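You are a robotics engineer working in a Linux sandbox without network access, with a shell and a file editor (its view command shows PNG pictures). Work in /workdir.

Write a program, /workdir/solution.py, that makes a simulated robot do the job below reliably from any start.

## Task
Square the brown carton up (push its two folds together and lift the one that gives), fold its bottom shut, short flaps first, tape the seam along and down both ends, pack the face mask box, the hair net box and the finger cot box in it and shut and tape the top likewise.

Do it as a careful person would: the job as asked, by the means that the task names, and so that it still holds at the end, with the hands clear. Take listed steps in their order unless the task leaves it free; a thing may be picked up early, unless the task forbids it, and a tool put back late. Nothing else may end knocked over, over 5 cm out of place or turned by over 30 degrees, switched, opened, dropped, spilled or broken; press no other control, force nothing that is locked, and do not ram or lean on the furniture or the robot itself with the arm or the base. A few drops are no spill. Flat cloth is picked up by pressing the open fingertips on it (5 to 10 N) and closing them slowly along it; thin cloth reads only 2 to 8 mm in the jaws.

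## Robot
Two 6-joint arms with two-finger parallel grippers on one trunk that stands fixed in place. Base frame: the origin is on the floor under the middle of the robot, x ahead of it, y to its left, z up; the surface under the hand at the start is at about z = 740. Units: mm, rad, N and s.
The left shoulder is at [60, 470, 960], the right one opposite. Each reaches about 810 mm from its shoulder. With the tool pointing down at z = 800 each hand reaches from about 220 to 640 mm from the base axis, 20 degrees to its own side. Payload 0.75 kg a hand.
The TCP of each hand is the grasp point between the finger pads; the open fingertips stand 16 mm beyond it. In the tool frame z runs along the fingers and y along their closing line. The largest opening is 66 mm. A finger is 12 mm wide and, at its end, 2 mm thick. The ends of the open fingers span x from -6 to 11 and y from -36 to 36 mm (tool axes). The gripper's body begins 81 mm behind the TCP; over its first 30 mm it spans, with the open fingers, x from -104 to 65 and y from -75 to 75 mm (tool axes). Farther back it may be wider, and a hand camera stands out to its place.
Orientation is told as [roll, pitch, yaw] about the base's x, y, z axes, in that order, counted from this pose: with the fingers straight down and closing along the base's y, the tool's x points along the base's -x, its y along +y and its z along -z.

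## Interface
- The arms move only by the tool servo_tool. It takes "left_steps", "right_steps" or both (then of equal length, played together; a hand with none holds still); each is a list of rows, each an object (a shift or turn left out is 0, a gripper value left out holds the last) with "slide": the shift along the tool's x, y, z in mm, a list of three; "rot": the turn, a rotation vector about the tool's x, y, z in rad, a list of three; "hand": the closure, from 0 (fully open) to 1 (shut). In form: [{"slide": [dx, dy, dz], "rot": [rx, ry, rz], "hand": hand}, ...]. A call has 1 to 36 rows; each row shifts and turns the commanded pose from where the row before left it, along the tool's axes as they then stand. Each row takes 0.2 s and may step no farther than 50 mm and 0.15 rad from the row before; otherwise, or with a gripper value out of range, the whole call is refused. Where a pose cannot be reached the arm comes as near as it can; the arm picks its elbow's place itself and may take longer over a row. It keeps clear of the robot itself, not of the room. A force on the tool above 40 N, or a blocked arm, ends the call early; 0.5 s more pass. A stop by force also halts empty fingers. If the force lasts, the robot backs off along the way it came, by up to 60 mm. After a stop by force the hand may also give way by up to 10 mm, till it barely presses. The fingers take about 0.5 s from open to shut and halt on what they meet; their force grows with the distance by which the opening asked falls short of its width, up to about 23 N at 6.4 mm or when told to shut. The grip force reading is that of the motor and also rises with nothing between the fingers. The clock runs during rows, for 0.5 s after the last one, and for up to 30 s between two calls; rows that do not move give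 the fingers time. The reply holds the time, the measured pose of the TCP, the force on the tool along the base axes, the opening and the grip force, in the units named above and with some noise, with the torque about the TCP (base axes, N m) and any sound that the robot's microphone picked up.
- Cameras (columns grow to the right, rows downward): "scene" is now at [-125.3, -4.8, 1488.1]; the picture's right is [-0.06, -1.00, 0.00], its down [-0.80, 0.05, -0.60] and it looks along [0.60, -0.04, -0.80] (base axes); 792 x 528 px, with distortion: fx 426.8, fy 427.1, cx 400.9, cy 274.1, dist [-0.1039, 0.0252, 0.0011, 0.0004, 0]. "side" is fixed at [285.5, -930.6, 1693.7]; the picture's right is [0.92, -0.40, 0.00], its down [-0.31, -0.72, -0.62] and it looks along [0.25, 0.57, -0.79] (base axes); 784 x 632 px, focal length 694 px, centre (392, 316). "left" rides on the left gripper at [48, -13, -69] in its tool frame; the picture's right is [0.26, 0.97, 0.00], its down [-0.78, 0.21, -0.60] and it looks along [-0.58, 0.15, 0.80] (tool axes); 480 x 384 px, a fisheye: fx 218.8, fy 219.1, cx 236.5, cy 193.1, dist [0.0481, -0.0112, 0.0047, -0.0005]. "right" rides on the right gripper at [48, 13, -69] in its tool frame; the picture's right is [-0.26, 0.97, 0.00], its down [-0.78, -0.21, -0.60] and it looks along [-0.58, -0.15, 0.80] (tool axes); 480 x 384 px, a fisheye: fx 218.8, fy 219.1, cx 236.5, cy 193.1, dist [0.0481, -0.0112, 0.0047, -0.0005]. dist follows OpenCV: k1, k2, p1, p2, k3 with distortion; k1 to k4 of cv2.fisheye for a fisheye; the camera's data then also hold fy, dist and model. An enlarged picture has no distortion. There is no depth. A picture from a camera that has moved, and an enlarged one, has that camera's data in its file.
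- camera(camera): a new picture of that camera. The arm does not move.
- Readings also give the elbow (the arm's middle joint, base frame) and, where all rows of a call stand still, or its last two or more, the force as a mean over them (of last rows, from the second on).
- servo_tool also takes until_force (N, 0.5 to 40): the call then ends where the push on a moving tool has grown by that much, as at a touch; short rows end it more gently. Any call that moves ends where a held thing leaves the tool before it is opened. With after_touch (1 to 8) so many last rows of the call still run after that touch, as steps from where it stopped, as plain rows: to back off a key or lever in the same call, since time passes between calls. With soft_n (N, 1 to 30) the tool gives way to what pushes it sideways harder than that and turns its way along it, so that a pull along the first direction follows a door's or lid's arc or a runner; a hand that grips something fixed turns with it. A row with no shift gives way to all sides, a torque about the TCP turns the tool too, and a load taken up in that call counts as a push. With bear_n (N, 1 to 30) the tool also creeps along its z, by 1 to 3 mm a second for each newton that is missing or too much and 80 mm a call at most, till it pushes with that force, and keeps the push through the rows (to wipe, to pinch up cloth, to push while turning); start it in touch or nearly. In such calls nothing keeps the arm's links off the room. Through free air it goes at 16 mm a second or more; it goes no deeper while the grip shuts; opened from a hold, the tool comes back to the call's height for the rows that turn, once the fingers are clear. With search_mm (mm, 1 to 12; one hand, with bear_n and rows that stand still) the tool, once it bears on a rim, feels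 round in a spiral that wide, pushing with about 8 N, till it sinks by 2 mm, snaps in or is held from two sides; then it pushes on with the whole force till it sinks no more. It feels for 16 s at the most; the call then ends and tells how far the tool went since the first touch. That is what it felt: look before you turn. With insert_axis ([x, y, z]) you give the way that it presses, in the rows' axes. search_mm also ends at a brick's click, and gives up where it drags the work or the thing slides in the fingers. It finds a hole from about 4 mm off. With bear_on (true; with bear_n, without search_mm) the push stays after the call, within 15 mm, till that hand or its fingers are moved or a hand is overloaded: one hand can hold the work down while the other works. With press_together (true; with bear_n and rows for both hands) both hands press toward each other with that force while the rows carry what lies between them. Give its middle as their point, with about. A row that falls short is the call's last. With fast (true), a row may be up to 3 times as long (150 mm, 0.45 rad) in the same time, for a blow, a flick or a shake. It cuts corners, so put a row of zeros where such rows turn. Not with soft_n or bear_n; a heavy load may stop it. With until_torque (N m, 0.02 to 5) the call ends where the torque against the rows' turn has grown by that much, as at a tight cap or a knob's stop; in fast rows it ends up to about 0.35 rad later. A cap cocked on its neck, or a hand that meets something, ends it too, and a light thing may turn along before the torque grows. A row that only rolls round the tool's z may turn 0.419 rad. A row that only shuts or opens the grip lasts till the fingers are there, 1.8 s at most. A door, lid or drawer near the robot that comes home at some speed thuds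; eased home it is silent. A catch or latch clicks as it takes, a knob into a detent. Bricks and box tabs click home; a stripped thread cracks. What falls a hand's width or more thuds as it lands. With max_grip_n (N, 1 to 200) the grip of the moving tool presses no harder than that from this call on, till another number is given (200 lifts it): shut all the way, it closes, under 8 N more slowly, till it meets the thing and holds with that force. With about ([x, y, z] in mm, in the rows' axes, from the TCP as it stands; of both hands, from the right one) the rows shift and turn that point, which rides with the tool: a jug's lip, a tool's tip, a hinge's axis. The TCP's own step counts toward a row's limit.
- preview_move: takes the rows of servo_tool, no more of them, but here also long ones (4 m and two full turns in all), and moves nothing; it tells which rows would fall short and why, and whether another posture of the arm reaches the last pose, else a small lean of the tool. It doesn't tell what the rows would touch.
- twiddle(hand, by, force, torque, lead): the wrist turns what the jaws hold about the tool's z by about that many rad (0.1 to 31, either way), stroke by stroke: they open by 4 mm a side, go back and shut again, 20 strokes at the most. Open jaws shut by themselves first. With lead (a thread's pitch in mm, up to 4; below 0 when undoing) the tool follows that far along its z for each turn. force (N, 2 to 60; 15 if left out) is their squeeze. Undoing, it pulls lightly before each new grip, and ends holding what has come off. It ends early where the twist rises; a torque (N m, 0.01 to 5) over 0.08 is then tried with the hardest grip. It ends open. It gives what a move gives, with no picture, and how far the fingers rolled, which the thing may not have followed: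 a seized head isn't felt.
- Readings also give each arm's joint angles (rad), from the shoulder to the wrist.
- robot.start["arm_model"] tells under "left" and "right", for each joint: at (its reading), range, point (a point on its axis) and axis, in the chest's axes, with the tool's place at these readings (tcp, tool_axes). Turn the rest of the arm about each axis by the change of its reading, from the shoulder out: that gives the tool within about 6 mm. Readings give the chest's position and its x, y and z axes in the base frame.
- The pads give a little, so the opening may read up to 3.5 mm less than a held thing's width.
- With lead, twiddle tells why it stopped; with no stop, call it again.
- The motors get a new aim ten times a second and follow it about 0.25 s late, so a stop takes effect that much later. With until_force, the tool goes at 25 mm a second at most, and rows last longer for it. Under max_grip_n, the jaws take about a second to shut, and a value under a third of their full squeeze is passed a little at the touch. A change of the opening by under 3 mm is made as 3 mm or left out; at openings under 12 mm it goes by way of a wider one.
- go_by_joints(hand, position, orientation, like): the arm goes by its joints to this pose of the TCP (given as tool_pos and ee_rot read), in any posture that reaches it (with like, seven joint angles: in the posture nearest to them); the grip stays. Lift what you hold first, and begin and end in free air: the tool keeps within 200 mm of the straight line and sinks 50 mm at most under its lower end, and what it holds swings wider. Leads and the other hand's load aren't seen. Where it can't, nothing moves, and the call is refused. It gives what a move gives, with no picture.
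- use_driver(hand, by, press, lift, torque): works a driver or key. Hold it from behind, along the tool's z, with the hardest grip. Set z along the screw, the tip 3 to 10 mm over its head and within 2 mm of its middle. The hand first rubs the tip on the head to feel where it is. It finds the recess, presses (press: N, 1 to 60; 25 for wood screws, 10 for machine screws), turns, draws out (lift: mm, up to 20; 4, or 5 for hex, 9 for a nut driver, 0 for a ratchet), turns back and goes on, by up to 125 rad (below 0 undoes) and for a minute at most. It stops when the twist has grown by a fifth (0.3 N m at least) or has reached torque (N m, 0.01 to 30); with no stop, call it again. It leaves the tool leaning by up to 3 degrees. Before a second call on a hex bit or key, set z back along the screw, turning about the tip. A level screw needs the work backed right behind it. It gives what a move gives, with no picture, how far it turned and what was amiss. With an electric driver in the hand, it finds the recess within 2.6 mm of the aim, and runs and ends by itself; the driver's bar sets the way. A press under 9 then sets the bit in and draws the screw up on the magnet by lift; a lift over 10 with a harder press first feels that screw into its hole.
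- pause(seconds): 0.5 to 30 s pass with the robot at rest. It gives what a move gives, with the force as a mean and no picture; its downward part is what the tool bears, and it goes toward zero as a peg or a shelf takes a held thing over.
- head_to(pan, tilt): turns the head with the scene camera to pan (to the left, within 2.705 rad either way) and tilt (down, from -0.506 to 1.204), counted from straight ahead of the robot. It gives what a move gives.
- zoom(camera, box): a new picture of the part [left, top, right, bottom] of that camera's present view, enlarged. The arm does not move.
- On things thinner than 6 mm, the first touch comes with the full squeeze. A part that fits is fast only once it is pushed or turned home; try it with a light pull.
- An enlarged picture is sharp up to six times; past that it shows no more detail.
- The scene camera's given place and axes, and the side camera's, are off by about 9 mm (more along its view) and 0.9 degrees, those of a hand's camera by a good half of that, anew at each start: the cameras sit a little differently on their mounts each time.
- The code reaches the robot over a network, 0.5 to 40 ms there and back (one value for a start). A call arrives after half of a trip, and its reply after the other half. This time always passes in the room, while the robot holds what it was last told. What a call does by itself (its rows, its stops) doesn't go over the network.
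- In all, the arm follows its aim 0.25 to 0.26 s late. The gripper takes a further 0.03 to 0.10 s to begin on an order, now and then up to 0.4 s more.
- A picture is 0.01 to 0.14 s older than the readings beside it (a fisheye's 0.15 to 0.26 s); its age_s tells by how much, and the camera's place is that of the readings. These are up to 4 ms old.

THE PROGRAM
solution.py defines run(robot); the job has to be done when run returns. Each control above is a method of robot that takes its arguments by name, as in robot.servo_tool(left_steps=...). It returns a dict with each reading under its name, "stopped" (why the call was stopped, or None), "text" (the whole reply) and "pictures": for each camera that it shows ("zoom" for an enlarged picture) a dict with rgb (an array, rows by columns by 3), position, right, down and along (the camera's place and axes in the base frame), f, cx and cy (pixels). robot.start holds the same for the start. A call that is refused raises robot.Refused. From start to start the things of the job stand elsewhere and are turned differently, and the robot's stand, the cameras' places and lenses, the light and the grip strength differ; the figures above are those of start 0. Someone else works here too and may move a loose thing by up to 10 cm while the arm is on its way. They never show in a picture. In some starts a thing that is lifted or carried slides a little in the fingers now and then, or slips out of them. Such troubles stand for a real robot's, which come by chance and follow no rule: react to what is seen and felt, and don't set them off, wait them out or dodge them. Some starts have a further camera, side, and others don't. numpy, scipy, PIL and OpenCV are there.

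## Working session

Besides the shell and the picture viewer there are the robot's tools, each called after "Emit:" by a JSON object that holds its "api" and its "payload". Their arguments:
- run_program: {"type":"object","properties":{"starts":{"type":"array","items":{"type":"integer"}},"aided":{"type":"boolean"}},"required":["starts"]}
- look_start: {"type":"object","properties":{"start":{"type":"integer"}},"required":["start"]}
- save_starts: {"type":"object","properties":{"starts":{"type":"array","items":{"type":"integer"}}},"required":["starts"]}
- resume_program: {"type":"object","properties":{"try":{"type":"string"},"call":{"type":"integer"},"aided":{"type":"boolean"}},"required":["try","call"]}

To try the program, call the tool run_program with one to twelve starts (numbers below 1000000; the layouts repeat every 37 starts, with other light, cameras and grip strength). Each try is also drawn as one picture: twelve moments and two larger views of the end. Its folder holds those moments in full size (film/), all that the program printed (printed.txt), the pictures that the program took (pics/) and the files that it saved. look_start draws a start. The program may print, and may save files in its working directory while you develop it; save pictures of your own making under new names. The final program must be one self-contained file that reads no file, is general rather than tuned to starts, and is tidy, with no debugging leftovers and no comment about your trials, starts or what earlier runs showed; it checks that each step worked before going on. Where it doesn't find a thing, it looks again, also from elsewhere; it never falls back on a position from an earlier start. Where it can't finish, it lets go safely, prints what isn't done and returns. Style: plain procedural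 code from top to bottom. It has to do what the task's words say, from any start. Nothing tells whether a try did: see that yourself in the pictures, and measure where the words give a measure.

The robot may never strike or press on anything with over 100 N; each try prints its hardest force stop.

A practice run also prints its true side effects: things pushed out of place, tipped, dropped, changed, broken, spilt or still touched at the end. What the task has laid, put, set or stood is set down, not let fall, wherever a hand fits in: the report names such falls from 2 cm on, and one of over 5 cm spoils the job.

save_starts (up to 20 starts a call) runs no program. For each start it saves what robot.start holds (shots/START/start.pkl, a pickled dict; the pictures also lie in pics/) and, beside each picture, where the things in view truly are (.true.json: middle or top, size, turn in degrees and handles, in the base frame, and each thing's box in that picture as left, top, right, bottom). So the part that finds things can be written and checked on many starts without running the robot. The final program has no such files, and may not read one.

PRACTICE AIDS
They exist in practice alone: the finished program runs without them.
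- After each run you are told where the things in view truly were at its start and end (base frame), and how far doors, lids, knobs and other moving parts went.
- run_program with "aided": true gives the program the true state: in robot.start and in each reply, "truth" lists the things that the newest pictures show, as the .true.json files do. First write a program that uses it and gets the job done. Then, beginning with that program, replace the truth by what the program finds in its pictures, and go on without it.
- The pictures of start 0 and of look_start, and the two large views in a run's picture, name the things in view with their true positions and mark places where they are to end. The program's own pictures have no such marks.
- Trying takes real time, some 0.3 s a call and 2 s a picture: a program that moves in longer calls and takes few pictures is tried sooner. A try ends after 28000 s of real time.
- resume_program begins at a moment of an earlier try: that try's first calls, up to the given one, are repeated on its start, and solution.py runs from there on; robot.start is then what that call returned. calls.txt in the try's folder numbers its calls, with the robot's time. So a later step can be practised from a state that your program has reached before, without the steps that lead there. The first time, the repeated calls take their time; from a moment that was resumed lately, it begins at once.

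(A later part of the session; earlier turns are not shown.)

Emit:
{"api": "run_program", "payload": {"starts": [0,11,3,20,12,25], "aided": true}}

```text
start 0: the program ran to its end; ended at 716 s after 403 calls; force stops 0; side effects: box nets was dropped, not set down; hair net box was let fall 9 cm into its place; picture: runs/082_start0/film.png
truly, at the start (base frame, mm): face mask box middle [514.0, 204.0, 765.0], turned -106.0 degrees; brown carton inside top [358.0, -85.0, 828.0], turned -90.0 degrees; hair net box middle [429.0, 228.0, 763.0], turned -106.0 degrees; finger cot box middle [346.0, 251.0, 761.0], turned -106.0 degrees; brown carton left bottom flap middle [313.0, -50.0, 749.0], turned to 0.0 degrees (shut 90.0, open 0.0); brown carton front bottom flap middle [309.0, -85.0, 742.0], turned to 0.0 degrees (shut 90.0, open 0.0); brown carton left wall middle [403.0, -50.0, 749.0], turned to 2.0 degrees (shut 90.0, open 0.0); order tray middle [429.0, 228.0, 745.0], turned -106.0 degrees; brown carton back bottom flap middle [309.0, -255.0, 752.0], turned to 0.0 degrees (shut 90.0, open 0.0); brown carton back wall middle [403.0, -255.0, 752.0], turned to 178.0 degrees (shut 90.0, open 0.0); brown carton right bottom flap middle [313.0, -290.0, 745.0], turned to -0.0 degrees (shut 90.0, open 0.0); brown carton left top flap middle [493.0, -50.0, 749.0], turned to 0.0 degrees (shut 90.0, open 0.0); brown carton front top flap middle [497.0, -85.0, 742.0], turned to 0.0 degrees (shut 90.0, open 0.0); brown carton right wall middle [403.0, -290.0, 745.0], turned to 2.0 degrees (shut 90.0, open 0.0); brown carton back top flap middle [497.0, -255.0, 752.0], turned to 0.0 degrees (shut 90.0, open 0.0); brown carton right top flap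 middle [493.0, -290.0, 745.0], turned to -0.0 degrees (shut 90.0, open 0.0)
truly, at the end (base frame, mm): brown carton middle [440.0, -155.0, 792.0], turned -66.0 degrees; face mask box middle [342.0, -144.0, 768.0], turned -67.0 degrees; brown carton inside top [361.0, -189.0, 748.0], turned -66.0 degrees; hair net box middle [397.0, 174.0, 768.0], turned -95.0 degrees; finger cot box middle [346.0, 251.0, 761.0], turned -106.0 degrees; brown carton left top flap middle [313.0, -81.0, 882.0], turned to -0.0 degrees (shut 90.0, open 0.0); order tray middle [429.0, 228.0, 745.0], turned -106.0 degrees; brown carton left wall middle [313.0, -81.0, 792.0], turned to 87.7 degrees (shut 90.0, open 0.0); brown carton front top flap middle [440.0, -155.0, 886.0], turned to 0.6 degrees (shut 90.0, open 0.0); brown carton left bottom flap middle [332.0, -120.0, 746.0], turned to 89.9 degrees (shut 90.0, open 0.0); red tape gun middle [347.0, -551.0, 769.0], turned 0.0 degrees; brown carton front bottom flap middle [401.0, -172.0, 742.0], turned to 90.2 degrees (shut 90.0, open 0.0); brown carton right top flap middle [411.0, -304.0, 882.0], turned to 0.0 degrees (shut 90.0, open 0.0); brown carton back top flap middle [284.0, -230.0, 886.0], turned to 0.6 degrees (shut 90.0, open 0.0); brown carton back bottom flap middle [323.0, -213.0, 742.0], turned to 90.2 degrees (shut 90.0, open 0.0); brown carton back wall middle [284.0, -230.0, 792.0], turned to 92.3 degrees (shut 90.0, open 0.0)
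truly, parts that move: brown carton left bottom flap turns from 90 (shut) to 0 (open) degrees: 0 at the start, 0 to 100.8 on the way, 89.9 at the end; brown carton front bottom flap turns from 90 (shut) to 0 (open) degrees: 0 at the start, -1.6 to 90.3 on the way, 90.2 at the end; brown carton left wall turns from 90 (shut) to 0 (open) degrees: 2 at the start, 2 to 114.5 on the way, 87.7 at the end; brown carton back bottom flap turns from 90 (shut) to 0 (open) degrees: 0 at the start, -1.5 to 90.3 on the way, 90.2 at the end; brown carton back wall turns from 90 (shut) to 0 (open) degrees: 178 at the start, 65.5 to 178 on the way, 92.3 at the end; brown carton right bottom flap turns from 90 (shut) to 0 (open) degrees: -0 at the start, -0 to 114.9 on the way, 89.9 at the end; brown carton left top flap turns from 90 (shut) to 0 (open) degrees: 0 at the start, 0 to 0 on the way, -0 at the end; brown carton front top flap turns from 90 (shut) to 0 (open) degrees: 0 at the start, -1.7 to 2.5 on the way, 0.6 at the end
FAILED 403 a move was stopped: stopped in row 8 (left hand): the held thing left the tool; the commanded pose is now the measured one

start 11: the program ran to its end; ended at 635 s after 340 calls; force stops 0; side effects: none; picture: runs/082_start11/film.png
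truly, at the start (base frame, mm): brown carton middle [353.0, -135.0, 742.0], turned -90.0 degrees; face mask box middle [528.0, 151.0, 765.0], turned -90.0 degrees; brown carton inside top [308.0, -135.0, 828.0], turned -90.0 degrees; hair net box middle [440.0, 151.0, 763.0], turned -90.0 degrees; finger cot box middle [354.0, 151.0, 761.0], turned -90.0 degrees; order tray middle [440.0, 151.0, 745.0], turned -90.0 degrees; brown carton back wall middle [353.0, -305.0, 752.0], turned to 178.0 degrees (shut 90.0, open 0.0); brown carton left wall middle [353.0, -100.0, 749.0], turned to 2.0 degrees (shut 90.0, open 0.0); brown carton back top flap middle [447.0, -305.0, 752.0], turned to 0.0 degrees (shut 90.0, open 0.0); brown carton back bottom flap middle [259.0, -305.0, 752.0], turned to 0.0 degrees (shut 90.0, open 0.0); brown carton right wall middle [353.0, -340.0, 745.0], turned to 2.0 degrees (shut 90.0, open 0.0); brown carton front top flap middle [447.0, -135.0, 742.0], turned to 0.0 degrees (shut 90.0, open 0.0); brown carton front bottom flap middle [259.0, -135.0, 742.0], turned to 0.0 degrees (shut 90.0, open 0.0); brown carton left top flap middle [443.0, -100.0, 749.0], turned to 0.0 degrees (shut 90.0, open 0.0); brown carton left bottom flap middle [263.0, -100.0, 749.0], turned to 0.0 degrees (shut 90.0, open 0.0); brown carton right top flap middle [443.0, -340.0, 745.0], turned to -0.0 degrees (shut 90.0, open 0.0)
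truly, at the end (base frame, mm): brown carton middle [444.0, -159.0, 792.0], turned -67.0 degrees; face mask box middle [528.0, 151.0, 765.0], turned -90.0 degrees; brown carton inside top [365.0, -194.0, 748.0], turned -67.0 degrees; hair net box middle [440.0, 151.0, 763.0], turned -90.0 degrees; finger cot box middle [354.0, 151.0, 761.0], turned -90.0 degrees; brown carton right wall middle [414.0, -309.0, 792.0], turned to 87.7 degrees (shut 90.0, open 0.0); brown carton right top flap middle [414.0, -309.0, 882.0], turned to 0.0 degrees (shut 90.0, open 0.0); brown carton right bottom flap middle [395.0, -270.0, 746.0], turned to 89.9 degrees (shut 90.0, open 0.0); order tray middle [440.0, 151.0, 745.0], turned -90.0 degrees; brown carton back bottom flap middle [327.0, -217.0, 742.0], turned to 90.2 degrees (shut 90.0, open 0.0); brown carton back wall middle [287.0, -234.0, 792.0], turned to 92.3 degrees (shut 90.0, open 0.0); brown carton front bottom flap middle [405.0, -177.0, 742.0], turned to 90.2 degrees (shut 90.0, open 0.0); brown carton back top flap middle [288.0, -234.0, 886.0], turned to 0.9 degrees (shut 90.0, open 0.0); brown carton front top flap middle [444.0, -160.0, 886.0], turned to 0.5 degrees (shut 90.0, open 0.0); red tape gun middle [351.0, -556.0, 769.0], turned -1.0 degrees; brown carton left bottom flap middle [336.0, -124.0, 746.0], turned to 89.9 degrees (shut 90.0, open 0.0)
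truly, parts that move: brown carton back wall turns from 90 (shut) to 0 (open) degrees: 178 at the start, 64.4 to 178 on the way, 92.3 at the end; brown carton left wall turns from 90 (shut) to 0 (open) degrees: 2 at the start, 2 to 115.6 on the way, 87.7 at the end; brown carton back top flap turns from 90 (shut) to 0 (open) degrees: 0 at the start, -0.8 to 1.2 on the way, 0.9 at the end; brown carton back bottom flap turns from 90 (shut) to 0 (open) degrees: 0 at the start, -1.2 to 90.3 on the way, 90.2 at the end; brown carton right wall turns from 90 (shut) to 0 (open) degrees: 2 at the start, 2 to 115.6 on the way, 87.7 at the end; brown carton front top flap turns from 90 (shut) to 0 (open) degrees: 0 at the start, -0.8 to 2.1 on the way, 0.5 at the end; brown carton front bottom flap turns from 90 (shut) to 0 (open) degrees: 0 at the start, -1.1 to 90.3 on the way, 90.2 at the end; brown carton left top flap turns from 90 (shut) to 0 (open) degrees: 0 at the start, 0 to 0 on the way, -0 at the end
FAILED 340 a move was stopped: an arm fell short

start 3: the program ran to its end; ended at 345 s after 192 calls; force stops 0; side effects: none; picture: runs/082_start3/film.png
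truly, at the start (base frame, mm): brown carton middle [261.0, -124.0, 742.0], turned -85.0 degrees; face mask box middle [300.0, 184.0, 765.0], turned 109.0 degrees; brown carton inside top [216.0, -128.0, 828.0], turned -85.0 degrees; hair net box middle [384.0, 213.0, 763.0], turned 109.0 degrees; finger cot box middle [465.0, 241.0, 761.0], turned 109.0 degrees; brown carton left top flap middle [347.0, -82.0, 749.0], turned to 0.0 degrees (shut 90.0, open 0.0); brown carton front top flap middle [354.0, -117.0, 742.0], turned to 0.0 degrees (shut 90.0, open 0.0); brown carton left wall middle [258.0, -89.0, 749.0], turned to 2.0 degrees (shut 90.0, open 0.0); brown carton back top flap middle [368.0, -286.0, 752.0], turned to 0.0 degrees (shut 90.0, open 0.0); brown carton back wall middle [274.0, -294.0, 752.0], turned to 178.0 degrees (shut 90.0, open 0.0); brown carton left bottom flap middle [168.0, -97.0, 749.0], turned to 0.0 degrees (shut 90.0, open 0.0); brown carton front bottom flap middle [167.0, -132.0, 742.0], turned to 0.0 degrees (shut 90.0, open 0.0); brown carton back bottom flap middle [180.0, -301.0, 752.0], turned to 0.0 degrees (shut 90.0, open 0.0); order tray middle [384.0, 213.0, 745.0], turned 109.0 degrees; red tape gun middle [320.0, -487.0, 769.0], turned 25.0 degrees
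truly, at the end (base frame, mm): brown carton middle [439.0, -121.0, 742.0], turned -91.0 degrees; face mask box middle [300.0, 184.0, 765.0], turned 109.0 degrees; brown carton inside top [395.0, -120.0, 828.0], turned -91.0 degrees; hair net box middle [384.0, 213.0, 763.0], turned 109.0 degrees; finger cot box middle [465.0, 241.0, 761.0], turned 109.0 degrees; brown carton left bottom flap middle [350.0, -84.0, 749.0], turned to 0.0 degrees (shut 90.0, open 0.0); brown carton front bottom flap middle [346.0, -119.0, 742.0], turned to 0.1 degrees (shut 90.0, open 0.0); order tray middle [384.0, 213.0, 745.0], turned 109.0 degrees; brown carton left wall middle [440.0, -86.0, 749.0], turned to 2.0 degrees (shut 90.0, open 0.0); brown carton left top flap middle [530.0, -88.0, 749.0], turned to 0.0 degrees (shut 90.0, open 0.0); brown carton back bottom flap middle [342.0, -289.0, 752.0], turned to 0.1 degrees (shut 90.0, open 0.0); brown carton front top flap middle [533.0, -123.0, 742.0], turned to 0.0 degrees (shut 90.0, open 0.0); brown carton back wall middle [436.0, -291.0, 752.0], turned to 178.0 degrees (shut 90.0, open 0.0); brown carton right bottom flap middle [345.0, -324.0, 745.0], turned to -0.1 degrees (shut 90.0, open 0.0)
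truly, parts that move: brown carton left top flap turns from 90 (shut) to 0 (open) degrees: 0 at the start, 0 to 0 on the way, 0 at the end; brown carton front top flap turns from 90 (shut) to 0 (open) degrees: 0 at the start, 0 to 0 on the way, 0 at the end; brown carton left wall turns from 90 (shut) to 0 (open) degrees: 2 at the start, 2 to 2 on the way, 2 at the end; brown carton back top flap turns from 90 (shut) to 0 (open) degrees: 0 at the start, 0 to 0 on the way, 0 at the end; brown carton back wall turns from 90 (shut) to 0 (open) degrees: 178 at the start, 178 to 178 on the way, 178 at the end; brown carton left bottom flap turns from 90 (shut) to 0 (open) degrees: 0 at the start, 0 to 0 on the way, 0 at the end; brown carton front bottom flap turns from 90 (shut) to 0 (open) degrees: 0 at the start, 0 to 0.1 on the way, 0.1 at the end; brown carton back bottom flap turns from 90 (shut) to 0 (open) degrees: 0 at the start, 0 to 0.1 on the way, 0.1 at the end
FAILED 192 the carton cannot be seen

start 20: the program ran to its end; ended at 523 s after 301 calls; force stops 0; side effects: carton back bottom is still touched; tape gun is still touched; picture: runs/082_start20/film.png
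truly, at the start (base frame, mm): brown carton middle [353.0, -135.0, 742.0], turned -90.0 degrees; face mask box middle [383.0, 160.0, 765.0], turned 96.0 degrees; brown carton inside top [308.0, -135.0, 828.0], turned -90.0 degrees; hair net box middle [471.0, 169.0, 763.0], turned 96.0 degrees; finger cot box middle [557.0, 178.0, 761.0], turned 96.0 degrees; brown carton back wall middle [353.0, -305.0, 752.0], turned to 178.0 degrees (shut 90.0, open 0.0); brown carton left wall middle [353.0, -100.0, 749.0], turned to 2.0 degrees (shut 90.0, open 0.0); brown carton back top flap middle [447.0, -305.0, 752.0], turned to 0.0 degrees (shut 90.0, open 0.0); brown carton back bottom flap middle [259.0, -305.0, 752.0], turned to 0.0 degrees (shut 90.0, open 0.0); brown carton front top flap middle [447.0, -135.0, 742.0], turned to 0.0 degrees (shut 90.0, open 0.0); brown carton front bottom flap middle [259.0, -135.0, 742.0], turned to 0.0 degrees (shut 90.0, open 0.0); brown carton left top flap middle [443.0, -100.0, 749.0], turned to 0.0 degrees (shut 90.0, open 0.0); brown carton left bottom flap middle [263.0, -100.0, 749.0], turned to 0.0 degrees (shut 90.0, open 0.0); order tray middle [471.0, 169.0, 745.0], turned 96.0 degrees; red tape gun middle [373.0, -550.0, 769.0], turned 0.0 degrees
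truly, at the end (base frame, mm): brown carton middle [283.0, -241.0, 876.0], turned -63.0 degrees; face mask box middle [383.0, 160.0, 765.0], turned 96.0 degrees; brown carton inside top [360.0, -201.0, 921.0], turned -63.0 degrees; hair net box middle [471.0, 169.0, 763.0], turned 96.0 degrees; finger cot box middle [557.0, 178.0, 761.0], turned 96.0 degrees; brown carton left bottom flap middle [324.0, -135.0, 923.0], turned to 90.0 degrees (shut 90.0, open 0.0); brown carton left wall middle [306.0, -96.0, 876.0], turned to 87.7 degrees (shut 90.0, open 0.0); brown carton back bottom flap middle [402.0, -187.0, 927.0], turned to 90.3 degrees (shut 90.0, open 0.0); brown carton back wall middle [440.0, -168.0, 876.0], turned to 92.3 degrees (shut 90.0, open 0.0); red tape gun middle [274.0, -6.0, 1050.0], turned -51.0 degrees; brown carton front bottom flap middle [321.0, -221.0, 927.0], turned to 90.2 degrees (shut 90.0, open 0.0); brown carton left top flap middle [306.0, -96.0, 787.0], turned to 0.0 degrees (shut 90.0, open 0.0); brown carton right bottom flap middle [398.0, -274.0, 923.0], turned to 90.0 degrees (shut 90.0, open 0.0); brown carton back top flap middle [440.0, -168.0, 783.0], turned to -0.0 degrees (shut 90.0, open 0.0); brown carton right wall middle [417.0, -313.0, 876.0], turned to 87.7 degrees (shut 90.0, open 0.0); brown carton front top flap middle [284.0, -240.0, 783.0], turned to 2.0 degrees (shut 90.0, open 0.0)
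truly, parts that move: brown carton back wall turns from 90 (shut) to 0 (open) degrees: 178 at the start, 64 to 178 on the way, 92.3 at the end; brown carton left wall turns from 90 (shut) to 0 (open) degrees: 2 at the start, 2 to 116 on the way, 87.7 at the end; brown carton back top flap turns from 90 (shut) to 0 (open) degrees: 0 at the start, -0.7 to 1.9 on the way, -0 at the end; brown carton back bottom flap turns from 90 (shut) to 0 (open) degrees: 0 at the start, -2.1 to 90.3 on the way, 90.3 at the end; brown carton front top flap turns from 90 (shut) to 0 (open) degrees: 0 at the start, -0.9 to 3 on the way, 2 at the end; brown carton front bottom flap turns from 90 (shut) to 0 (open) degrees: 0 at the start, -1.4 to 90.3 on the way, 90.2 at the end; brown carton left top flap turns from 90 (shut) to 0 (open) degrees: 0 at the start, 0 to 0 on the way, 0 at the end; brown carton left bottom flap turns from 90 (shut) to 0 (open) degrees: 0 at the start, 0 to 98 on the way, 90 at the end
FAILED 301 the tape does not stick

start 12: the program ran to its end; ended at 626 s after 341 calls; force stops 0; side effects: carton back bottom is still touched; tape gun is still touched; picture: runs/082_start12/film.png
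truly, at the start (base frame, mm): face mask box middle [462.0, 65.0, 765.0], turned 110.0 degrees; brown carton inside top [506.0, -188.0, 828.0], turned -103.0 degrees; hair net box middle [544.0, 95.0, 763.0], turned 110.0 degrees; finger cot box middle [625.0, 125.0, 761.0], turned 110.0 degrees; brown carton front bottom flap middle [458.0, -177.0, 742.0], turned to 0.0 degrees (shut 90.0, open 0.0); brown carton left bottom flap middle [469.0, -144.0, 749.0], turned to 0.0 degrees (shut 90.0, open 0.0); brown carton back bottom flap middle [421.0, -343.0, 752.0], turned to 0.0 degrees (shut 90.0, open 0.0); brown carton right bottom flap middle [417.0, -378.0, 745.0], turned to -0.0 degrees (shut 90.0, open 0.0); brown carton left wall middle [557.0, -163.0, 749.0], turned to 2.0 degrees (shut 90.0, open 0.0); brown carton back wall middle [512.0, -363.0, 752.0], turned to 178.0 degrees (shut 90.0, open 0.0); brown carton right wall middle [505.0, -398.0, 745.0], turned to 2.0 degrees (shut 90.0, open 0.0); brown carton left top flap middle [645.0, -183.0, 749.0], turned to 0.0 degrees (shut 90.0, open 0.0); brown carton front top flap middle [641.0, -218.0, 742.0], turned to 0.0 degrees (shut 90.0, open 0.0); brown carton back top flap middle [604.0, -384.0, 752.0], turned to 0.0 degrees (shut 90.0, open 0.0); order tray middle [544.0, 95.0, 745.0], turned 110.0 degrees
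truly, at the end (base frame, mm): brown carton middle [275.0, -226.0, 876.0], turned -65.0 degrees; face mask box middle [462.0, 65.0, 765.0], turned 110.0 degrees; brown carton inside top [354.0, -189.0, 921.0], turned -65.0 degrees; hair net box middle [544.0, 95.0, 763.0], turned 110.0 degrees; finger cot box middle [625.0, 125.0, 761.0], turned 110.0 degrees; brown carton left bottom flap middle [321.0, -121.0, 923.0], turned to 90.0 degrees (shut 90.0, open 0.0); brown carton left wall middle [304.0, -82.0, 876.0], turned to 87.7 degrees (shut 90.0, open 0.0); brown carton back bottom flap middle [396.0, -177.0, 927.0], turned to 90.3 degrees (shut 90.0, open 0.0); brown carton back wall middle [435.0, -159.0, 876.0], turned to 92.3 degrees (shut 90.0, open 0.0); red tape gun middle [402.0, -280.0, 1102.0], turned 79.0 degrees; brown carton front bottom flap middle [314.0, -207.0, 927.0], turned to 90.2 degrees (shut 90.0, open 0.0); brown carton left top flap middle [305.0, -82.0, 786.0], turned to 1.3 degrees (shut 90.0, open 0.0); brown carton right bottom flap middle [390.0, -263.0, 923.0], turned to 90.0 degrees (shut 90.0, open 0.0); brown carton back top flap middle [435.0, -159.0, 783.0], turned to 1.3 degrees (shut 90.0, open 0.0); brown carton right wall middle [407.0, -303.0, 876.0], turned to 87.7 degrees (shut 90.0, open 0.0); brown carton front top flap middle [276.0, -225.0, 783.0], turned to 0.7 degrees (shut 90.0, open 0.0)
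truly, parts that move: brown carton front bottom flap turns from 90 (shut) to 0 (open) degrees: 0 at the start, -1.9 to 90.3 on the way, 90.2 at the end; brown carton left bottom flap turns from 90 (shut) to 0 (open) degrees: 0 at the start, 0 to 103.5 on the way, 90 at the end; brown carton back bottom flap turns from 90 (shut) to 0 (open) degrees: 0 at the start, -2.3 to 90.3 on the way, 90.3 at the end; brown carton right bottom flap turns from 90 (shut) to 0 (open) degrees: -0 at the start, -0 to 112.8 on the way, 90 at the end; brown carton left wall turns from 90 (shut) to 0 (open) degrees: 2 at the start, 2 to 117.1 on the way, 87.7 at the end; brown carton back wall turns from 90 (shut) to 0 (open) degrees: 178 at the start, 62.9 to 178 on the way, 92.3 at the end; brown carton right wall turns from 90 (shut) to 0 (open) degrees: 2 at the start, 2 to 117.1 on the way, 87.7 at the end; brown carton left top flap turns from 90 (shut) to 0 (open) degrees: 0 at the start, 0 to 1.9 on the way, 1.3 at the end
FAILED 341 the tape does not stick

start 25: the program ran to its end; ended at 1108 s after 636 calls; force stops 0; side effects: tape gun is still touched; picture: runs/082_start25/film.png
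truly, at the start (base frame, mm): face mask box middle [268.0, 247.0, 765.0], turned 99.0 degrees; brown carton inside top [335.0, -130.0, 828.0], turned 10.0 degrees; hair net box middle [354.0, 261.0, 763.0], turned 99.0 degrees; finger cot box middle [439.0, 276.0, 761.0], turned 99.0 degrees; order tray middle [354.0, 261.0, 745.0], turned 99.0 degrees; brown carton left wall middle [293.0, -92.0, 749.0], turned to 2.0 degrees (shut 90.0, open 0.0); brown carton left top flap middle [278.0, -3.0, 749.0], turned to 0.0 degrees (shut 90.0, open 0.0); brown carton left bottom flap middle [308.0, -180.0, 749.0], turned to 0.0 degrees (shut 90.0, open 0.0); brown carton front top flap middle [312.0, 7.0, 742.0], turned to 0.0 degrees (shut 90.0, open 0.0); brown carton front bottom flap middle [343.0, -178.0, 742.0], turned to 0.0 degrees (shut 90.0, open 0.0); brown carton back top flap middle [479.0, 35.0, 752.0], turned to 0.0 degrees (shut 90.0, open 0.0); brown carton back wall middle [495.0, -57.0, 752.0], turned to 178.0 degrees (shut 90.0, open 0.0); brown carton back bottom flap middle [511.0, -150.0, 752.0], turned to 0.0 degrees (shut 90.0, open 0.0); brown carton right bottom flap middle [545.0, -140.0, 745.0], turned to -0.0 degrees (shut 90.0, open 0.0)
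truly, at the end (base frame, mm): brown carton middle [437.0, -169.0, 792.0], turned -67.0 degrees; face mask box middle [338.0, -157.0, 768.0], turned 112.0 degrees; brown carton inside top [357.0, -202.0, 748.0], turned -67.0 degrees; hair net box middle [338.0, -154.0, 808.0], turned -68.0 degrees; finger cot box middle [381.0, -260.0, 764.0], turned -67.0 degrees; brown carton left top flap middle [329.0, -132.0, 839.0], turned to 90.0 degrees (shut 90.0, open 0.0); brown carton front top flap middle [397.0, -185.0, 843.0], turned to 90.3 degrees (shut 90.0, open 0.0); brown carton left wall middle [311.0, -93.0, 792.0], turned to 87.7 degrees (shut 90.0, open 0.0); red tape gun middle [392.0, -454.0, 892.0], turned 9.0 degrees; brown carton back top flap middle [320.0, -225.0, 843.0], turned to 90.2 degrees (shut 90.0, open 0.0); brown carton left bottom flap middle [329.0, -132.0, 745.0], turned to 89.7 degrees (shut 90.0, open 0.0); brown carton front bottom flap middle [397.0, -185.0, 742.0], turned to 90.0 degrees (shut 90.0, open 0.0); brown carton right top flap middle [388.0, -279.0, 839.0], turned to 90.0 degrees (shut 90.0, open 0.0); brown carton back wall middle [280.0, -242.0, 792.0], turned to 92.3 degrees (shut 90.0, open 0.0); brown carton back bottom flap middle [320.0, -225.0, 742.0], turned to 90.0 degrees (shut 90.0, open 0.0); brown carton right bottom flap middle [388.0, -279.0, 745.0], turned to 89.7 degrees (shut 90.0, open 0.0)
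truly, parts that move: brown carton left wall turns from 90 (shut) to 0 (open) degrees: 2 at the start, 2 to 114.6 on the way, 87.7 at the end; brown carton left top flap turns from 90 (shut) to 0 (open) degrees: 0 at the start, 0 to 96.9 on the way, 90 at the end; brown carton left bottom flap turns from 90 (shut) to 0 (open) degrees: 0 at the start, 0 to 100.5 on the way, 89.7 at the end; brown carton front top flap turns from 90 (shut) to 0 (open) degrees: 0 at the start, -0.2 to 90.3 on the way, 90.3 at the end; brown carton front bottom flap turns from 90 (shut) to 0 (open) degrees: 0 at the start, -1.5 to 90.3 on the way, 90 at the end; brown carton back top flap turns from 90 (shut) to 0 (open) degrees: 0 at the start, -1.1 to 90.3 on the way, 90.2 at the end; brown carton back wall turns from 90 (shut) to 0 (open) degrees: 178 at the start, 65.4 to 178 on the way, 92.3 at the end; brown carton back bottom flap turns from 90 (shut) to 0 (open) degrees: 0 at the start, -1.5 to 90.3 on the way, 90 at the end
FAILED 636 the right hand cannot reach [ 316. -487.  965.] [-0.4  -0.6   2.82  1.81  0.56 -2.13] [-0.43247112 -0.64683677  2.82326989  1.63529266  0.55475834 -1.9687611 ]
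```

```bash
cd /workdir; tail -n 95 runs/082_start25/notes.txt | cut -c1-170
```

```text
432 gripped b[352 262 763] in[-16 3 24] c[360 -199 792] yaw-67 sh8 F[1 -2 0] w49
433 lifted b[353 260 848] in[-15 4 25] c[360 -199 792] yaw-67 sh8 F[2 -2 -3] w49
441 HELD hair net [-2 2 -5 0 0 -1] bad0.09 err[3. 4. -3.]
445 shown b[385 7 943] in[-18 -6 28] c[360 -199 792] yaw-67 sh8 F[3 -3 -1] w49
448 both b[386 7 944] in[23 -3 2] c[360 -199 792] yaw-67 sh8 F[-2 -2 1] w49
450 taken b[386 7 943] in[23 -3 3] c[360 -199 792] yaw-67 sh8 F[-1 -1 0] w49
453 over b[343 -160 900] in[26 -3 3] c[360 -199 792] yaw-67 sh8 F[0 0 1] w49
454 in b[340 -148 828] in[26 -4 4] c[360 -199 792] yaw-67 sh8 F[2 0 2] w49
455 down b[340 -148 814] in[26 -4 4] c[360 -199 792] yaw-67 sh8 F[0 1 2] w49
457 left b[340 -148 808] in[36 -2 164] c[360 -199 792] yaw-67 sh8 F[0 0 -3] w66
462 SEEN carton [363 -196 -67 92 0 1 0 2] bad0.01 d0.4 c[359 -198 792] yaw-66 sh88 B-/90/-/- T-/-0/-/0
464 SEEN finger cot box [443 278 -80] bad0.02 d0.2 err[4. 2.]
grips [0.4 0.8 0.8 0.8 0.8 0.8]
grips [0.4 0.8 0.8 0.8 0.8 0.8]
466 SEEN finger cot box left [443 277 -80] bad0.05 d0.7 err[4. 1.]
472 gripped b[439 275 761] in[-16 -4 26] c[360 -199 792] yaw-67 sh8 F[3 -1 0] w45
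473 lifted b[441 274 848] in[-16 -5 26] c[360 -198 792] yaw-67 sh8 F[4 0 -3] w45
481 HELD finger cot [0 2 -4 0 -1 -1] bad0.10 err[3. 3. -2.]
484 shown b[383 8 948] in[-18 -6 26] c[360 -199 792] yaw-67 sh8 F[4 -4 -1] w45
487 both b[383 8 948] in[24 -3 2] c[360 -199 792] yaw-67 sh8 F[-5 -6 0] w45
489 taken b[383 9 948] in[24 -3 2] c[360 -199 792] yaw-67 sh8 F[-4 -5 0] w45
495 over b[375 -237 895] in[27 5 4] c[360 -199 792] yaw-67 sh8 F[-2 -2 -2] w45
496 in b[383 -254 782] in[27 4 4] c[360 -199 792] yaw-67 sh8 F[0 2 1] w45
497 down b[383 -254 768] in[27 5 4] c[360 -199 792] yaw-67 sh8 F[0 0 2] w45
499 left b[383 -253 764] in[50 0 205] c[360 -199 792] yaw-67 sh8 F[1 0 -3] w66
501 MARK 7
504 SEEN carton [363 -196 -67 92 0 1 0 2] bad0.01 d0.4 c[359 -198 792] yaw-66 sh88 B-/90/-/- T-/-0/-/0
513 pinched c[358 -198 792] yaw-66 sh88 B90/90/90/90 T0/-0/1/-1 | l p[256 -170 920] e[0 -3 1] r0.5 F[-3 10 1] w3
515 swing 20 4.0 lag 1 c[358 -199 792] yaw-66 sh88 B90/90/90/90 T0/22/1/-0
516 swing 50 4.0 lag 3 c[358 -199 792] yaw-66 sh88 B90/90/90/90 T0/49/1/-0
517 swing 80 4.0 lag 2 c[358 -199 792] yaw-66 sh88 B90/90/90/90 T0/77/1/-0
518 swing 108 4.0 lag 2 c[358 -199 792] yaw-66 sh88 B90/90/90/90 T0/105/1/-0
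523 back c[358 -199 792] yaw-66 sh88 B90/90/90/90 T0/53/0/-0 | r p[465 -217 923] e[-1 0 5] r0.8 F[1 0 5] w2
527 swing 20 3.1 lag -1 c[358 -199 792] yaw-66 sh88 B90/90/90/90 T21/53/0/-0
528 swing 50 2.7 lag -2 c[358 -199 792] yaw-66 sh88 B90/90/90/90 T50/53/0/-0
529 swing 78 2.7 lag 1 c[358 -199 792] yaw-66 sh88 B90/90/90/90 T77/53/0/-0
533 left c[360 -203 792] yaw-66 sh88 B90/90/90/90 T97/53/0/-0 | l p[326 -131 852] e[0 -2 -2] r0.2 F[-3 5 5] w16
535 cage c[358 -203 792] yaw-66 sh88 B90/90/90/90 T97/91/2/-0 | r p[454 -218 858] e[-2 3 4] r0.6 F[2 2 5] w30
536 tilt c[358 -203 792] yaw-66 sh88 B90/90/90/90 T97/108/45/-0 | r p[449 -216 849] e[-4 9 8] r1.5 F[-5 2 16] w30
538 off c[358 -203 792] yaw-66 sh88 B90/90/90/90 T89/108/45/-0
542 nip c[359 -203 792] yaw-66 sh88 B90/90/90/90 T89/109/45/-0 | l p[354 -74 887] e[-2 -3 -4] r0.5 F[-2 3 1] w3
544 out c[358 -204 792] yaw-67 sh88 B90/90/90/90 T89/84/41/-0
545 rolled c[359 -204 792] yaw-67 sh88 B90/90/90/90 T89/88/74/-0 | l p[341 -81 860] e[2 -2 3] r1.2 F[-2 4 3] w3
552 on c[359 -205 792] yaw-67 sh88 B90/90/90/90 T90/89/78/-0 | r p[398 -188 874] e[0 -1 3] r0.5 F[2 1 8] w40
555 down c[359 -205 792] yaw-67 sh88 B90/90/90/90 T90/90/90/-0 | r p[395 -189 861] e[-2 -2 -1] r0.3 F[1 1 17] w40
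560 swing 12 6.5 lag -0 c[359 -205 792] yaw-67 sh88 B90/90/90/90 T90/90/90/12
562 swing 30 8.9 lag -1 c[359 -205 792] yaw-67 sh88 B90/90/90/90 T90/90/90/31
563 swing 50 8.0 lag -4 c[359 -205 792] yaw-67 sh88 B90/90/90/90 T90/90/90/55
564 swing 70 6.4 lag -6 c[359 -205 792] yaw-67 sh88 B90/90/90/90 T90/90/90/78
565 swing 86 5.8 lag -2 c[359 -205 792] yaw-67 sh88 B90/90/90/90 T90/90/90/90
566 straddle c[359 -205 792] yaw-67 sh88 B90/90/90/90 T90/90/90/90 | l p[337 -121 861] e[3 -1 2] r0.5 F[2 -1 18] w60
567 away c[359 -205 792] yaw-67 sh88 B90/90/90/90 T90/90/90/90
568 MARK 8
570 SEEN carton [361 -203 -67 92 90 90 90 90] bad0.02 d0.4 c[359 -205 792] yaw-67 sh88 B90/90/90/90 T90/90/90/90
572 SEEN tape gun [383 -536 1] bad0.37 d0.7
574 SEEN tape gun right [404 -539 -1] bad0.44 d3.2 err[26. 1.]
577 SEEN tape gun wide [383 -536 1] bad0.32 d0.7
588 gripped c[358 -205 792] yaw-67 sh88 B90/90/90/90 T90/90/90/90 | r p[273 -563 778] e[1 0 0] r0.3 F[-2 0 1] w22
591 hard c[358 -205 792] yaw-67 sh88 B90/90/90/90 T90/90/90/90 | r p[411 -563 1023] e[-2 0 -1] r0.4 F[4 -3 -4] w22
592 GUN [-131 -27 2 -44 0 -1] bad0.30 true th-44 psi-0 sp[-127 -25 3] rollerr[4 3 0]
594 GUN [-129 -26 1 -44 0 -1] bad0.26 true th-44 psi-0 sp[-125 -25 3] rollerr[4 2 0]
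595 -40 28 > -35 -1 30 th-44 psi-0 c 2 -3
[rip]
596 -40 4 > -43 2 16 th-45 psi1 c 2 -3
[rip, rip, rip, rip, rip, rip]
597 95 4 > 79 0 17 th-44 psi3 c 2 -3
[snap]
600 GUN [-130 -25 2 -44 0 -1] bad0.29 true th-44 psi-1 sp[-127 -24 2] rollerr[4 4 0]
601 L up c[358 -205 792] yaw-67 sh88 B90/90/90/90 T90/90/90/90
607 brace c[359 -205 792] yaw-67 sh88 B90/90/90/90 T90/90/90/90 | l p[386 -90 862] e[2 -1 1] r0.4 F[3 -3 22] w32
609 GUN [-127 -25 1 -43 -1 0] bad0.28 true th-44 psi-1 sp[-125 -26 2] rollerr[2 -1 4]
611 -148 -32 > -155 -5 -32 th-44 psi-0 c 2 -3
612 -124 -32 > -140 -1 -39 th-43 psi5 c 2 -3
[rip, rip]
613 -124 -2 > -139 -2 -14 th-44 psi6 c 2 -3
616 -104 35 > -114 1 35 th-43 psi1 c 2 -3
[rip]
617 -104 11 > -115 0 15 th-44 psi1 c 2 -3
[rip, rip, rip, rip]
[rip, rip, rip]
619 126 11 > 110 3 14 th-43 psi0 c 2 -3
622 GUN [-135 -25 1 -44 -1 -1] bad0.21 true th-44 psi-1 sp[-128 -25 3] rollerr[7 1 -1]
624 160 2 > 161 4 5 th-43 psi-1 c 2 -3
[rip]
625 136 2 > 134 3 7 th-43 psi-1 c 2 -3
626 136 -32 > 134 2 9 th-44 psi5 c 2 -3
[rip]
628 160 2 > 168 10 -18 th-41 psi-5 c 2 -3
629 136 2 > 138 10 -14 th-41 psi-5 c 2 -3
[rip, rip]
630 136 -32 > 138 8 -45 th-42 psi-5 c 2 -3
[snap]
634 GUN [-131 -27 1 -44 0 0] bad0.27 true th-41 psi-5 sp[-129 -25 2] rollerr[4 24 -12]
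636 nose c[358 -205 792] yaw-67 sh88 B90/90/90/90 T90/90/90/90 | r p[357 -476 985] e[-2 2 3] r0.1 F[0 0 -1] w22
FAILED the right hand cannot reach [316. -487. 965.] [-0.4 -0.6 2.82 1.81 0.56 -2.13] [-0.43247112 -0.64683677 2.82326989 1.63529266 0.55475834 -1.9687611 ]
```

View /workdir/runs/082_start25/film.png

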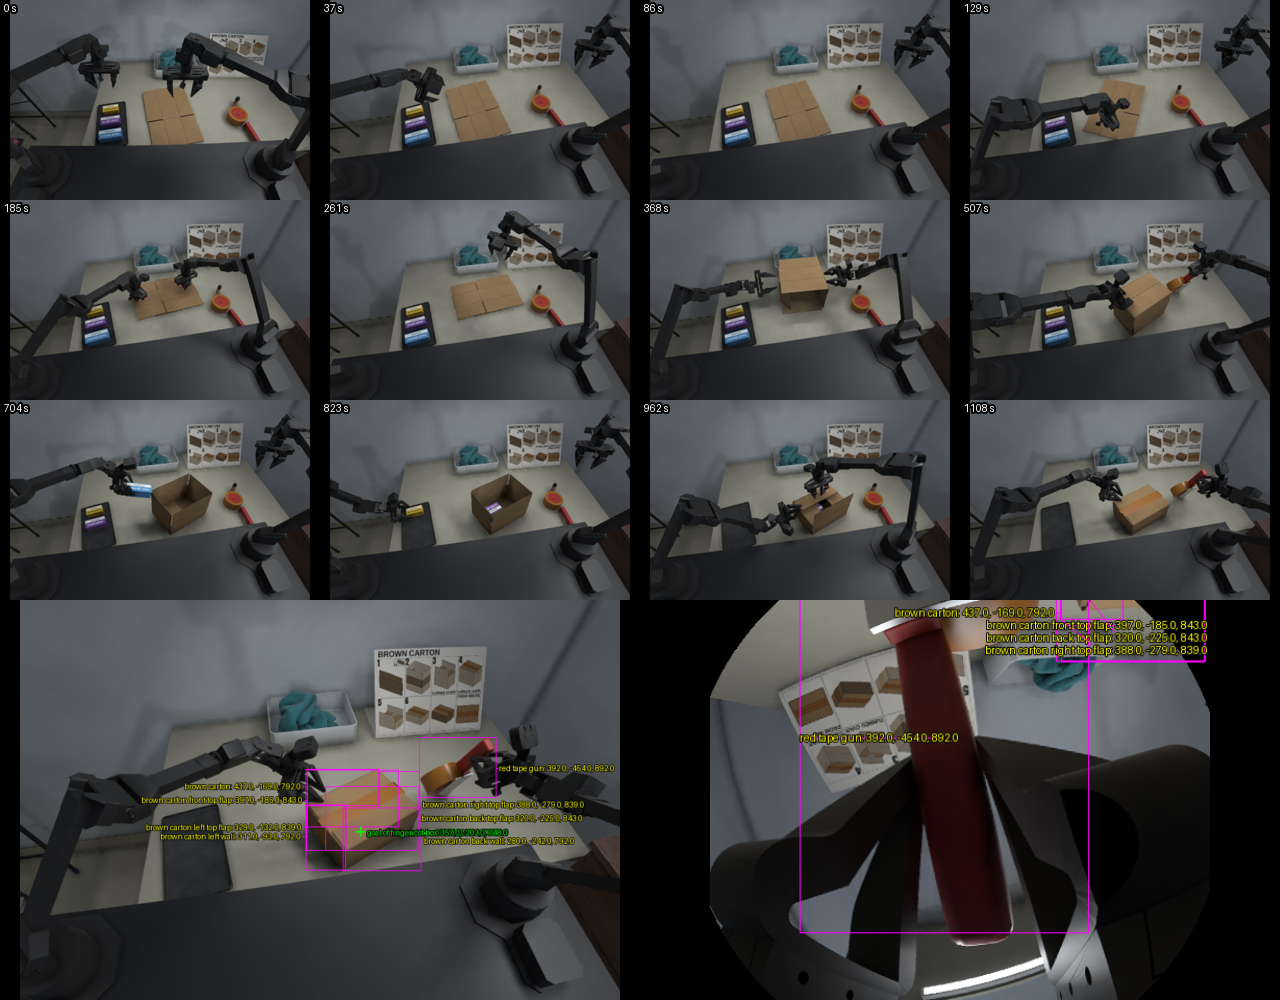

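```bash
cd /workdir && for s in 20 12; do echo "== $s"; awk '/MARK 4/{f=1} f' runs/082_start$s/notes.txt | cut -c1-100 | sed 's/ yaw.*|/ |/' ; done
```

```text
== 20
253 MARK 4
255 SEEN carton [361 -197 -64 89 90 89 90 90] bad0.15 d0.5 c[360 -203 876] yaw-63 sh88 B90/90/90/90 
257 SEEN tape gun [410 -533 0] bad0.28 d0.7
259 SEEN tape gun right [413 -537 0] bad0.45 d0.8 err[6. 3.]
267 gripped c[360 -203 876] | r p[302 -563 777] e[0 1 -1] r0.2 F[
270 hard c[360 -203 876] | r p[443 -563 1022] e[0 1 -2] r0.7 F[5 
271 GUN [-128 -26 3 -40 0 0] bad0.40 true th-40 psi-0 sp[-121 -24 5] rollerr[7 2 4]
273 GUN [-128 -27 1 -40 0 0] bad0.17 true th-40 psi-0 sp[-121 -25 2] rollerr[7 3 -1]
274 -40 28 > -35 2 28 th-40 psi-0 c 5 -3
[rip]
275 -40 4 > -45 8 16 th-39 psi1 c 5 -3
[rip, rip, rip, rip, rip, rip]
276 95 4 > 80 5 16 th-39 psi2 c 5 -3
[snap]
279 GUN [-128 -27 1 -39 0 0] bad0.31 true th-39 psi-0 sp[-122 -25 3] rollerr[6 3 -2]
280 L up c[360 -203 876] yaw-63 sh88 B90/-/90/90 T0/-0/2/0
286 brace c[360 -203 876] | l p[376 -82 943] e[-1 0 0] r0.2 F[4 -4
288 GUN [-120 -27 0 -42 0 0] bad0.44 true th-40 psi-0 sp[-122 -23 -4] rollerr[-1 6 -11]
290 -148 -32 > -151 11 -38 th-39 psi-0 c 5 -3
[rip]
291 -124 -32 > -141 12 -46 th-39 psi5 c 5 -3
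292 -124 -2 > -139 14 -12 th-39 psi6 c 5 -3
294 -148 -32 > -156 13 -43 th-39 psi2 c 5 -3
295 -124 -32 > -139 13 -48 th-39 psi6 c 5 -3
296 -124 -2 > -140 15 -14 th-39 psi6 c 5 -3
298 -148 -32 > -154 14 -45 th-39 psi2 c 5 -3
299 -124 -32 > -139 16 -50 th-38 psi6 c 6 -3
300 -124 -2 > -139 14 -17 th-39 psi7 c 7 -3
FAILED the tape does not stick
== 12
277 MARK 4
279 SEEN carton [352 -199 -67 88 90 90 90 92] bad0.37 d1.2 c[346 -190 877] yaw-65 sh88 B90/90/88/90 
281 SEEN tape gun [553 -559 25] bad0.24 d0.5
283 SEEN tape gun right [554 -562 25] bad0.50 d0.7 err[-3. -8.]
293 gripped c[346 -190 877] | r p[466 -633 778] e[2 0 0] r0.4 F[-2
296 hard c[346 -190 877] | r p[591 -573 1014] e[-1 1 -10] r1.0 F[7
297 GUN [-129 -26 4 -42 0 0] bad0.28 true th-41 psi-0 sp[-125 -37 -3] rollerr[4 -11 -8]
299 GUN [-138 -26 4 -43 0 0] bad0.25 true th-41 psi-2 sp[-137 -33 2] rollerr[2 2 -8]
300 -40 28 > -22 8 23 th-41 psi-2 c -10 -3
[rip]
301 -40 4 > -39 5 15 th-42 psi1 c -10 -3
[rip, rip, rip, rip, rip]
302 95 4 > 84 0 16 th-42 psi2 c -6 2
[snap]
305 GUN [-139 -27 5 -42 0 0] bad0.34 true th-41 psi-3 sp[-139 -37 2] rollerr[1 4 -10]
306 L up c[354 -192 876] yaw-65 sh88 B90/90/90/90 T1/0/2/0
310 brace c[354 -192 876] | l p[373 -85 945] e[-1 -1 2] r0.5 F[1 -
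312 GUN [-141 -26 5 -40 0 0] bad0.32 true th-41 psi-1 sp[-134 -35 6] rollerr[8 -4 5]
314 -148 -32 > -151 -10 -32 th-41 psi-1 c -5 4
315 -124 -32 > -139 -2 -40 th-39 psi5 c -5 4
316 -124 -2 > -141 0 -5 th-39 psi6 c -5 4
318 -148 -32 > -154 1 -36 th-38 psi1 c -5 4
319 -124 -32 > -140 7 -43 th-37 psi6 c -5 4
[rip]
320 -124 -2 > -138 7 -7 th-37 psi7 c -5 4
[snap]
322 -148 -32 > -152 5 -38 th-37 psi0 c -5 4
[rip]
323 -124 -32 > -140 10 -48 th-36 psi7 c -5 4
[rip]
324 -124 -2 > -141 7 -13 th-37 psi8 c -5 4
327 -104 35 > -109 7 27 th-36 psi-0 c -5 4
[rip]
328 -104 11 > -110 9 14 th-37 psi-0 c -7 3
[snap]
330 126 11 > 104 17 16 th-36 psi1 c -5 5
332 -104 35 > -105 13 30 th-35 psi-0 c -5 5
333 -104 11 > -104 8 13 th-38 psi-1 c -8 2
335 126 11 > 91 15 16 th-36 psi4 c -5 5
337 -104 35 > -103 18 30 th-34 psi-1 c -5 5
338 -104 11 > -99 9 12 th-38 psi-1 c -10 0
340 126 11 > 82 18 16 th-35 psi5 c -5 5
FAILED the tape does not stick
```

```bash
cd /workdir && for s in 0 11; do echo "== $s"; awk '/MARK 6/{f=1} f' runs/082_start$s/notes.txt | cut -c1-130 ; done; echo == 3; cut -c1-130 runs/082_start3/notes.txt | sed 's/ sh.*//'
```

```text
== 0
348 MARK 6
352 SEEN carton [363 -191 -67 92 0 0 0 0] bad0.03 d0.5 c[362 -192 792] yaw-66 sh88 B-/90/-/- T-/0/-/1
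354 SEEN face mask box [517 204 74] bad0.01 d0.2 err[3. 0.]
grips [0.2 -0.1 0.2 0.1 0.3 0.3]
grips [0.2 -0.1 0.2 0.1 0.3 0.3]
356 SEEN face mask box left [518 203 74] bad0.08 d0.7 err[4. -1.]
361 gripped b[516 204 765] in[-14 -3 25] c[362 -192 792] yaw-66 sh8 F[0 1 3] w51
362 lifted b[510 205 848] in[-14 -3 25] c[362 -192 792] yaw-66 sh8 F[0 -1 -4] w51
368 HELD face mask [0 2 0 0 0 -1] bad0.20 err[1. -2. 1.]
370 shown b[386 12 948] in[-12 -4 26] c[362 -192 792] yaw-66 sh8 F[4 -5 -2] w51
373 both b[386 12 949] in[29 -1 5] c[362 -192 792] yaw-66 sh8 F[-6 -7 0] w51
375 taken b[386 13 948] in[29 -1 6] c[362 -192 792] yaw-66 sh8 F[-4 -5 0] w51
381 over b[347 -153 899] in[30 0 4] c[362 -192 792] yaw-66 sh8 F[-4 -4 -1] w51
382 in b[342 -144 781] in[29 -1 5] c[362 -192 792] yaw-66 sh8 F[2 0 2] w51
383 down b[342 -144 768] in[29 -1 5] c[362 -192 792] yaw-66 sh8 F[1 0 5] w51
385 left b[342 -144 768] in[38 4 198] c[362 -192 792] yaw-66 sh8 F[-1 0 -3] w66
390 SEEN carton [363 -191 -67 92 0 0 0 0] bad0.04 d0.4 c[362 -192 792] yaw-66 sh88 B-/90/-/- T-/0/-/1
392 SEEN hair net box [433 228 73] bad0.02 d0.2 err[4. 0.]
grips [0.3 0.3 0.3 0.3 0.3 0.3]
grips [0.3 0.3 0.3 0.3 0.3 0.3]
394 SEEN hair net box left [433 226 74] bad0.07 d0.9 err[4. -2.]
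401 gripped b[430 227 763] in[-15 -4 25] c[362 -192 792] yaw-66 sh8 F[0 1 2] w49
402 lifted b[426 229 850] in[-15 -4 24] c[362 -192 792] yaw-66 sh8 F[2 0 -4] w49
STOP 403 stopped in row 8 (left hand): the held thing left the tool; the commanded pose is now the measured one
FAILED a move was stopped: stopped in row 8 (left hand): the held thing left the tool; the commanded pose is now the measured one
== 11
339 MARK 6
REACH 340 left (row 9: the arm can't take that pose from this posture; short by 9.0 m
FAILED a move was stopped: an arm fell short
== 3
0 MARK 0
8 SEEN carton wide [266 -222 -84] bad0.06 d0.5 c[267 -209 747] yaw-85
42 SEEN carton [266 -222 -84] bad0.06 d0.5 c[267 -209 749] yaw-85
42 CAL 12 / 15 rms0.54 scene [2. 3.7 1.4 0.9 -0.3 -0.7] L [-0.1 0.4 -0.3 2.7 -2.8 3.3] R [-1.8 0.1 -0.8 2.7 1.1 -1.3]
44 SEEN tape gun wide [349 -463 25] bad0.42 d0.6 err[3. 1.]
46 SEEN face mask box wide [305 180 -71] bad0.18 d0.2 err[5. -4.]
48 SEEN hair net box wide [388 208 -71] bad0.02 d0.2 err[4. -5.]
50 SEEN finger cot box wide [470 237 -71] bad0.03 d0.2 err[5. -4.]
51 SEEN tray [386 215 -71] bad0.33 d6.8
52 PLAN work [365 -195 -65] cost0.00 [1 1 1]
54 SEEN carton [269 -211 -86] bad0.06 d0.3 c[267 -209 749] yaw-85
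54 PLAN square [450 -150 -96 65] cost0.32 [1. 1. 1. 1. 1. 1. 1. 1.]
56 SEEN carton [270 -211 -86] bad0.06 d0.3 c[267 -209 749] yaw-85
59 SEEN carton [270 -211 -86] bad0.06 d0.5 c[267 -209 747] yaw-86
68 SEEN carton [449 -142 -96] bad0.02 d0.3
68 PLAN square [449 -142 -96 65] cost0.11 [1 1 1 1 1 1 1 1]
70 SEEN carton [449 -142 -96] bad0.02 d0.3
104 SEEN carton [449 -142 -96] bad0.01 d0.3
104 CAL 27 / 30 rms0.53 scene [1.1 7. 0.3 0.8 -0.5 -1.1] L [-0.2 0.4 -0.4 2.6 -2.9 2.9] R [-1.9 -0.2 -0.3 2.7 0.8 -1.2]
106 SEEN tape gun [350 -465 25] bad0.42 d0.6 err[4. -1.]
108 SEEN face mask box [309 179 -72] bad0.18 d0.2 err[9. -5.]
110 SEEN hair net box [392 207 -72] bad0.02 d0.2 err[8. -6.]
112 SEEN finger cot box [475 235 -72] bad0.02 d0.2 err[10. -6.]
113 SEEN tray [390 214 -71] bad0.33 d6.8
113 PLAN work [365 -195 -65] cost0.00 [1 1 1]
115 SEEN carton [453 -145 -96] bad0.01 d0.3
115 PLAN square [453 -145 -96 65] cost0.11 [1. 1. 1. 1. 1. 1. 1. 1.]
115 PLAN gun [400 -540 0] cost0.12 [1. 0.8 1. ]
115 MARK 1
117 SEEN carton [453 -144 -96] bad0.02 d0.3
121 SEEN carton [453 -145 -96] bad0.01 d0.3 c[448 -139 747] yaw-96
124 touch 1.6 c[448 -139 747] yaw-96
133 pressed c[448 -138 747] yaw-96
134 lifted c[438 -181 747] yaw-88
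135 arc 20 c[438 -181 747] yaw-88
136 arc 35 c[438 -181 747] yaw-88
137 arc 60 c[438 -181 747] yaw-88
138 arc 75 c[437 -204 747] yaw-91
139 arc 93 c[438 -206 747] yaw-91
142 over c[438 -206 747] yaw-91
143 over c[438 -206 747] yaw-91
144 over c[438 -206 747] yaw-91
149 locked c[438 -206 747] yaw-91
152 free c[438 -206 747] yaw-91
152 MARK 2
156 SEEN carton [325 -171 -66 86 42] bad0.85 d2.8 c[438 -206 749] yaw-91
158 SEEN carton wide [334 -183 -51 89 42] bad0.84 d1.8 c[438 -206 749] yaw-91
161 SEEN carton left [254 -155 -90 84 42] bad0.47 d6.1 c[438 -206 747] yaw-91
163 SEEN carton right [444 -142 -93 79 42] bad0.36 d1.7 c[438 -206 747] yaw-91
roll left 0 1.00
roll right 4 0.86
173 near c[438 -206 747] yaw-91
174 pinch c[438 -206 747] yaw-91
175 up c[438 -206 747] yaw-91
178 rolled c[438 -206 747] yaw-91
180 low c[438 -206 747] yaw-91
182 free c[438 -206 747] yaw-91
182 MARK 3
186 SEEN carton [244 -127 -90 90 42 -17 0 2] bad0.56 d5.8 c[438 -206 749] yaw-91
188 SEEN carton wide [242 -127 -90 90 42 -17 0 0] bad0.55 d2.4 c[438 -206 749] yaw-91
190 SEEN carton left [369 129 -125 88 42 0 0 0] bad1.00 d20.0 c[438 -206 747] yaw-91
192 SEEN carton right [442 -182 -363 90 42 0 1 0] bad0.78 d7.3 c[438 -206 747] yaw-91
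FAILED the carton cannot be seen
```

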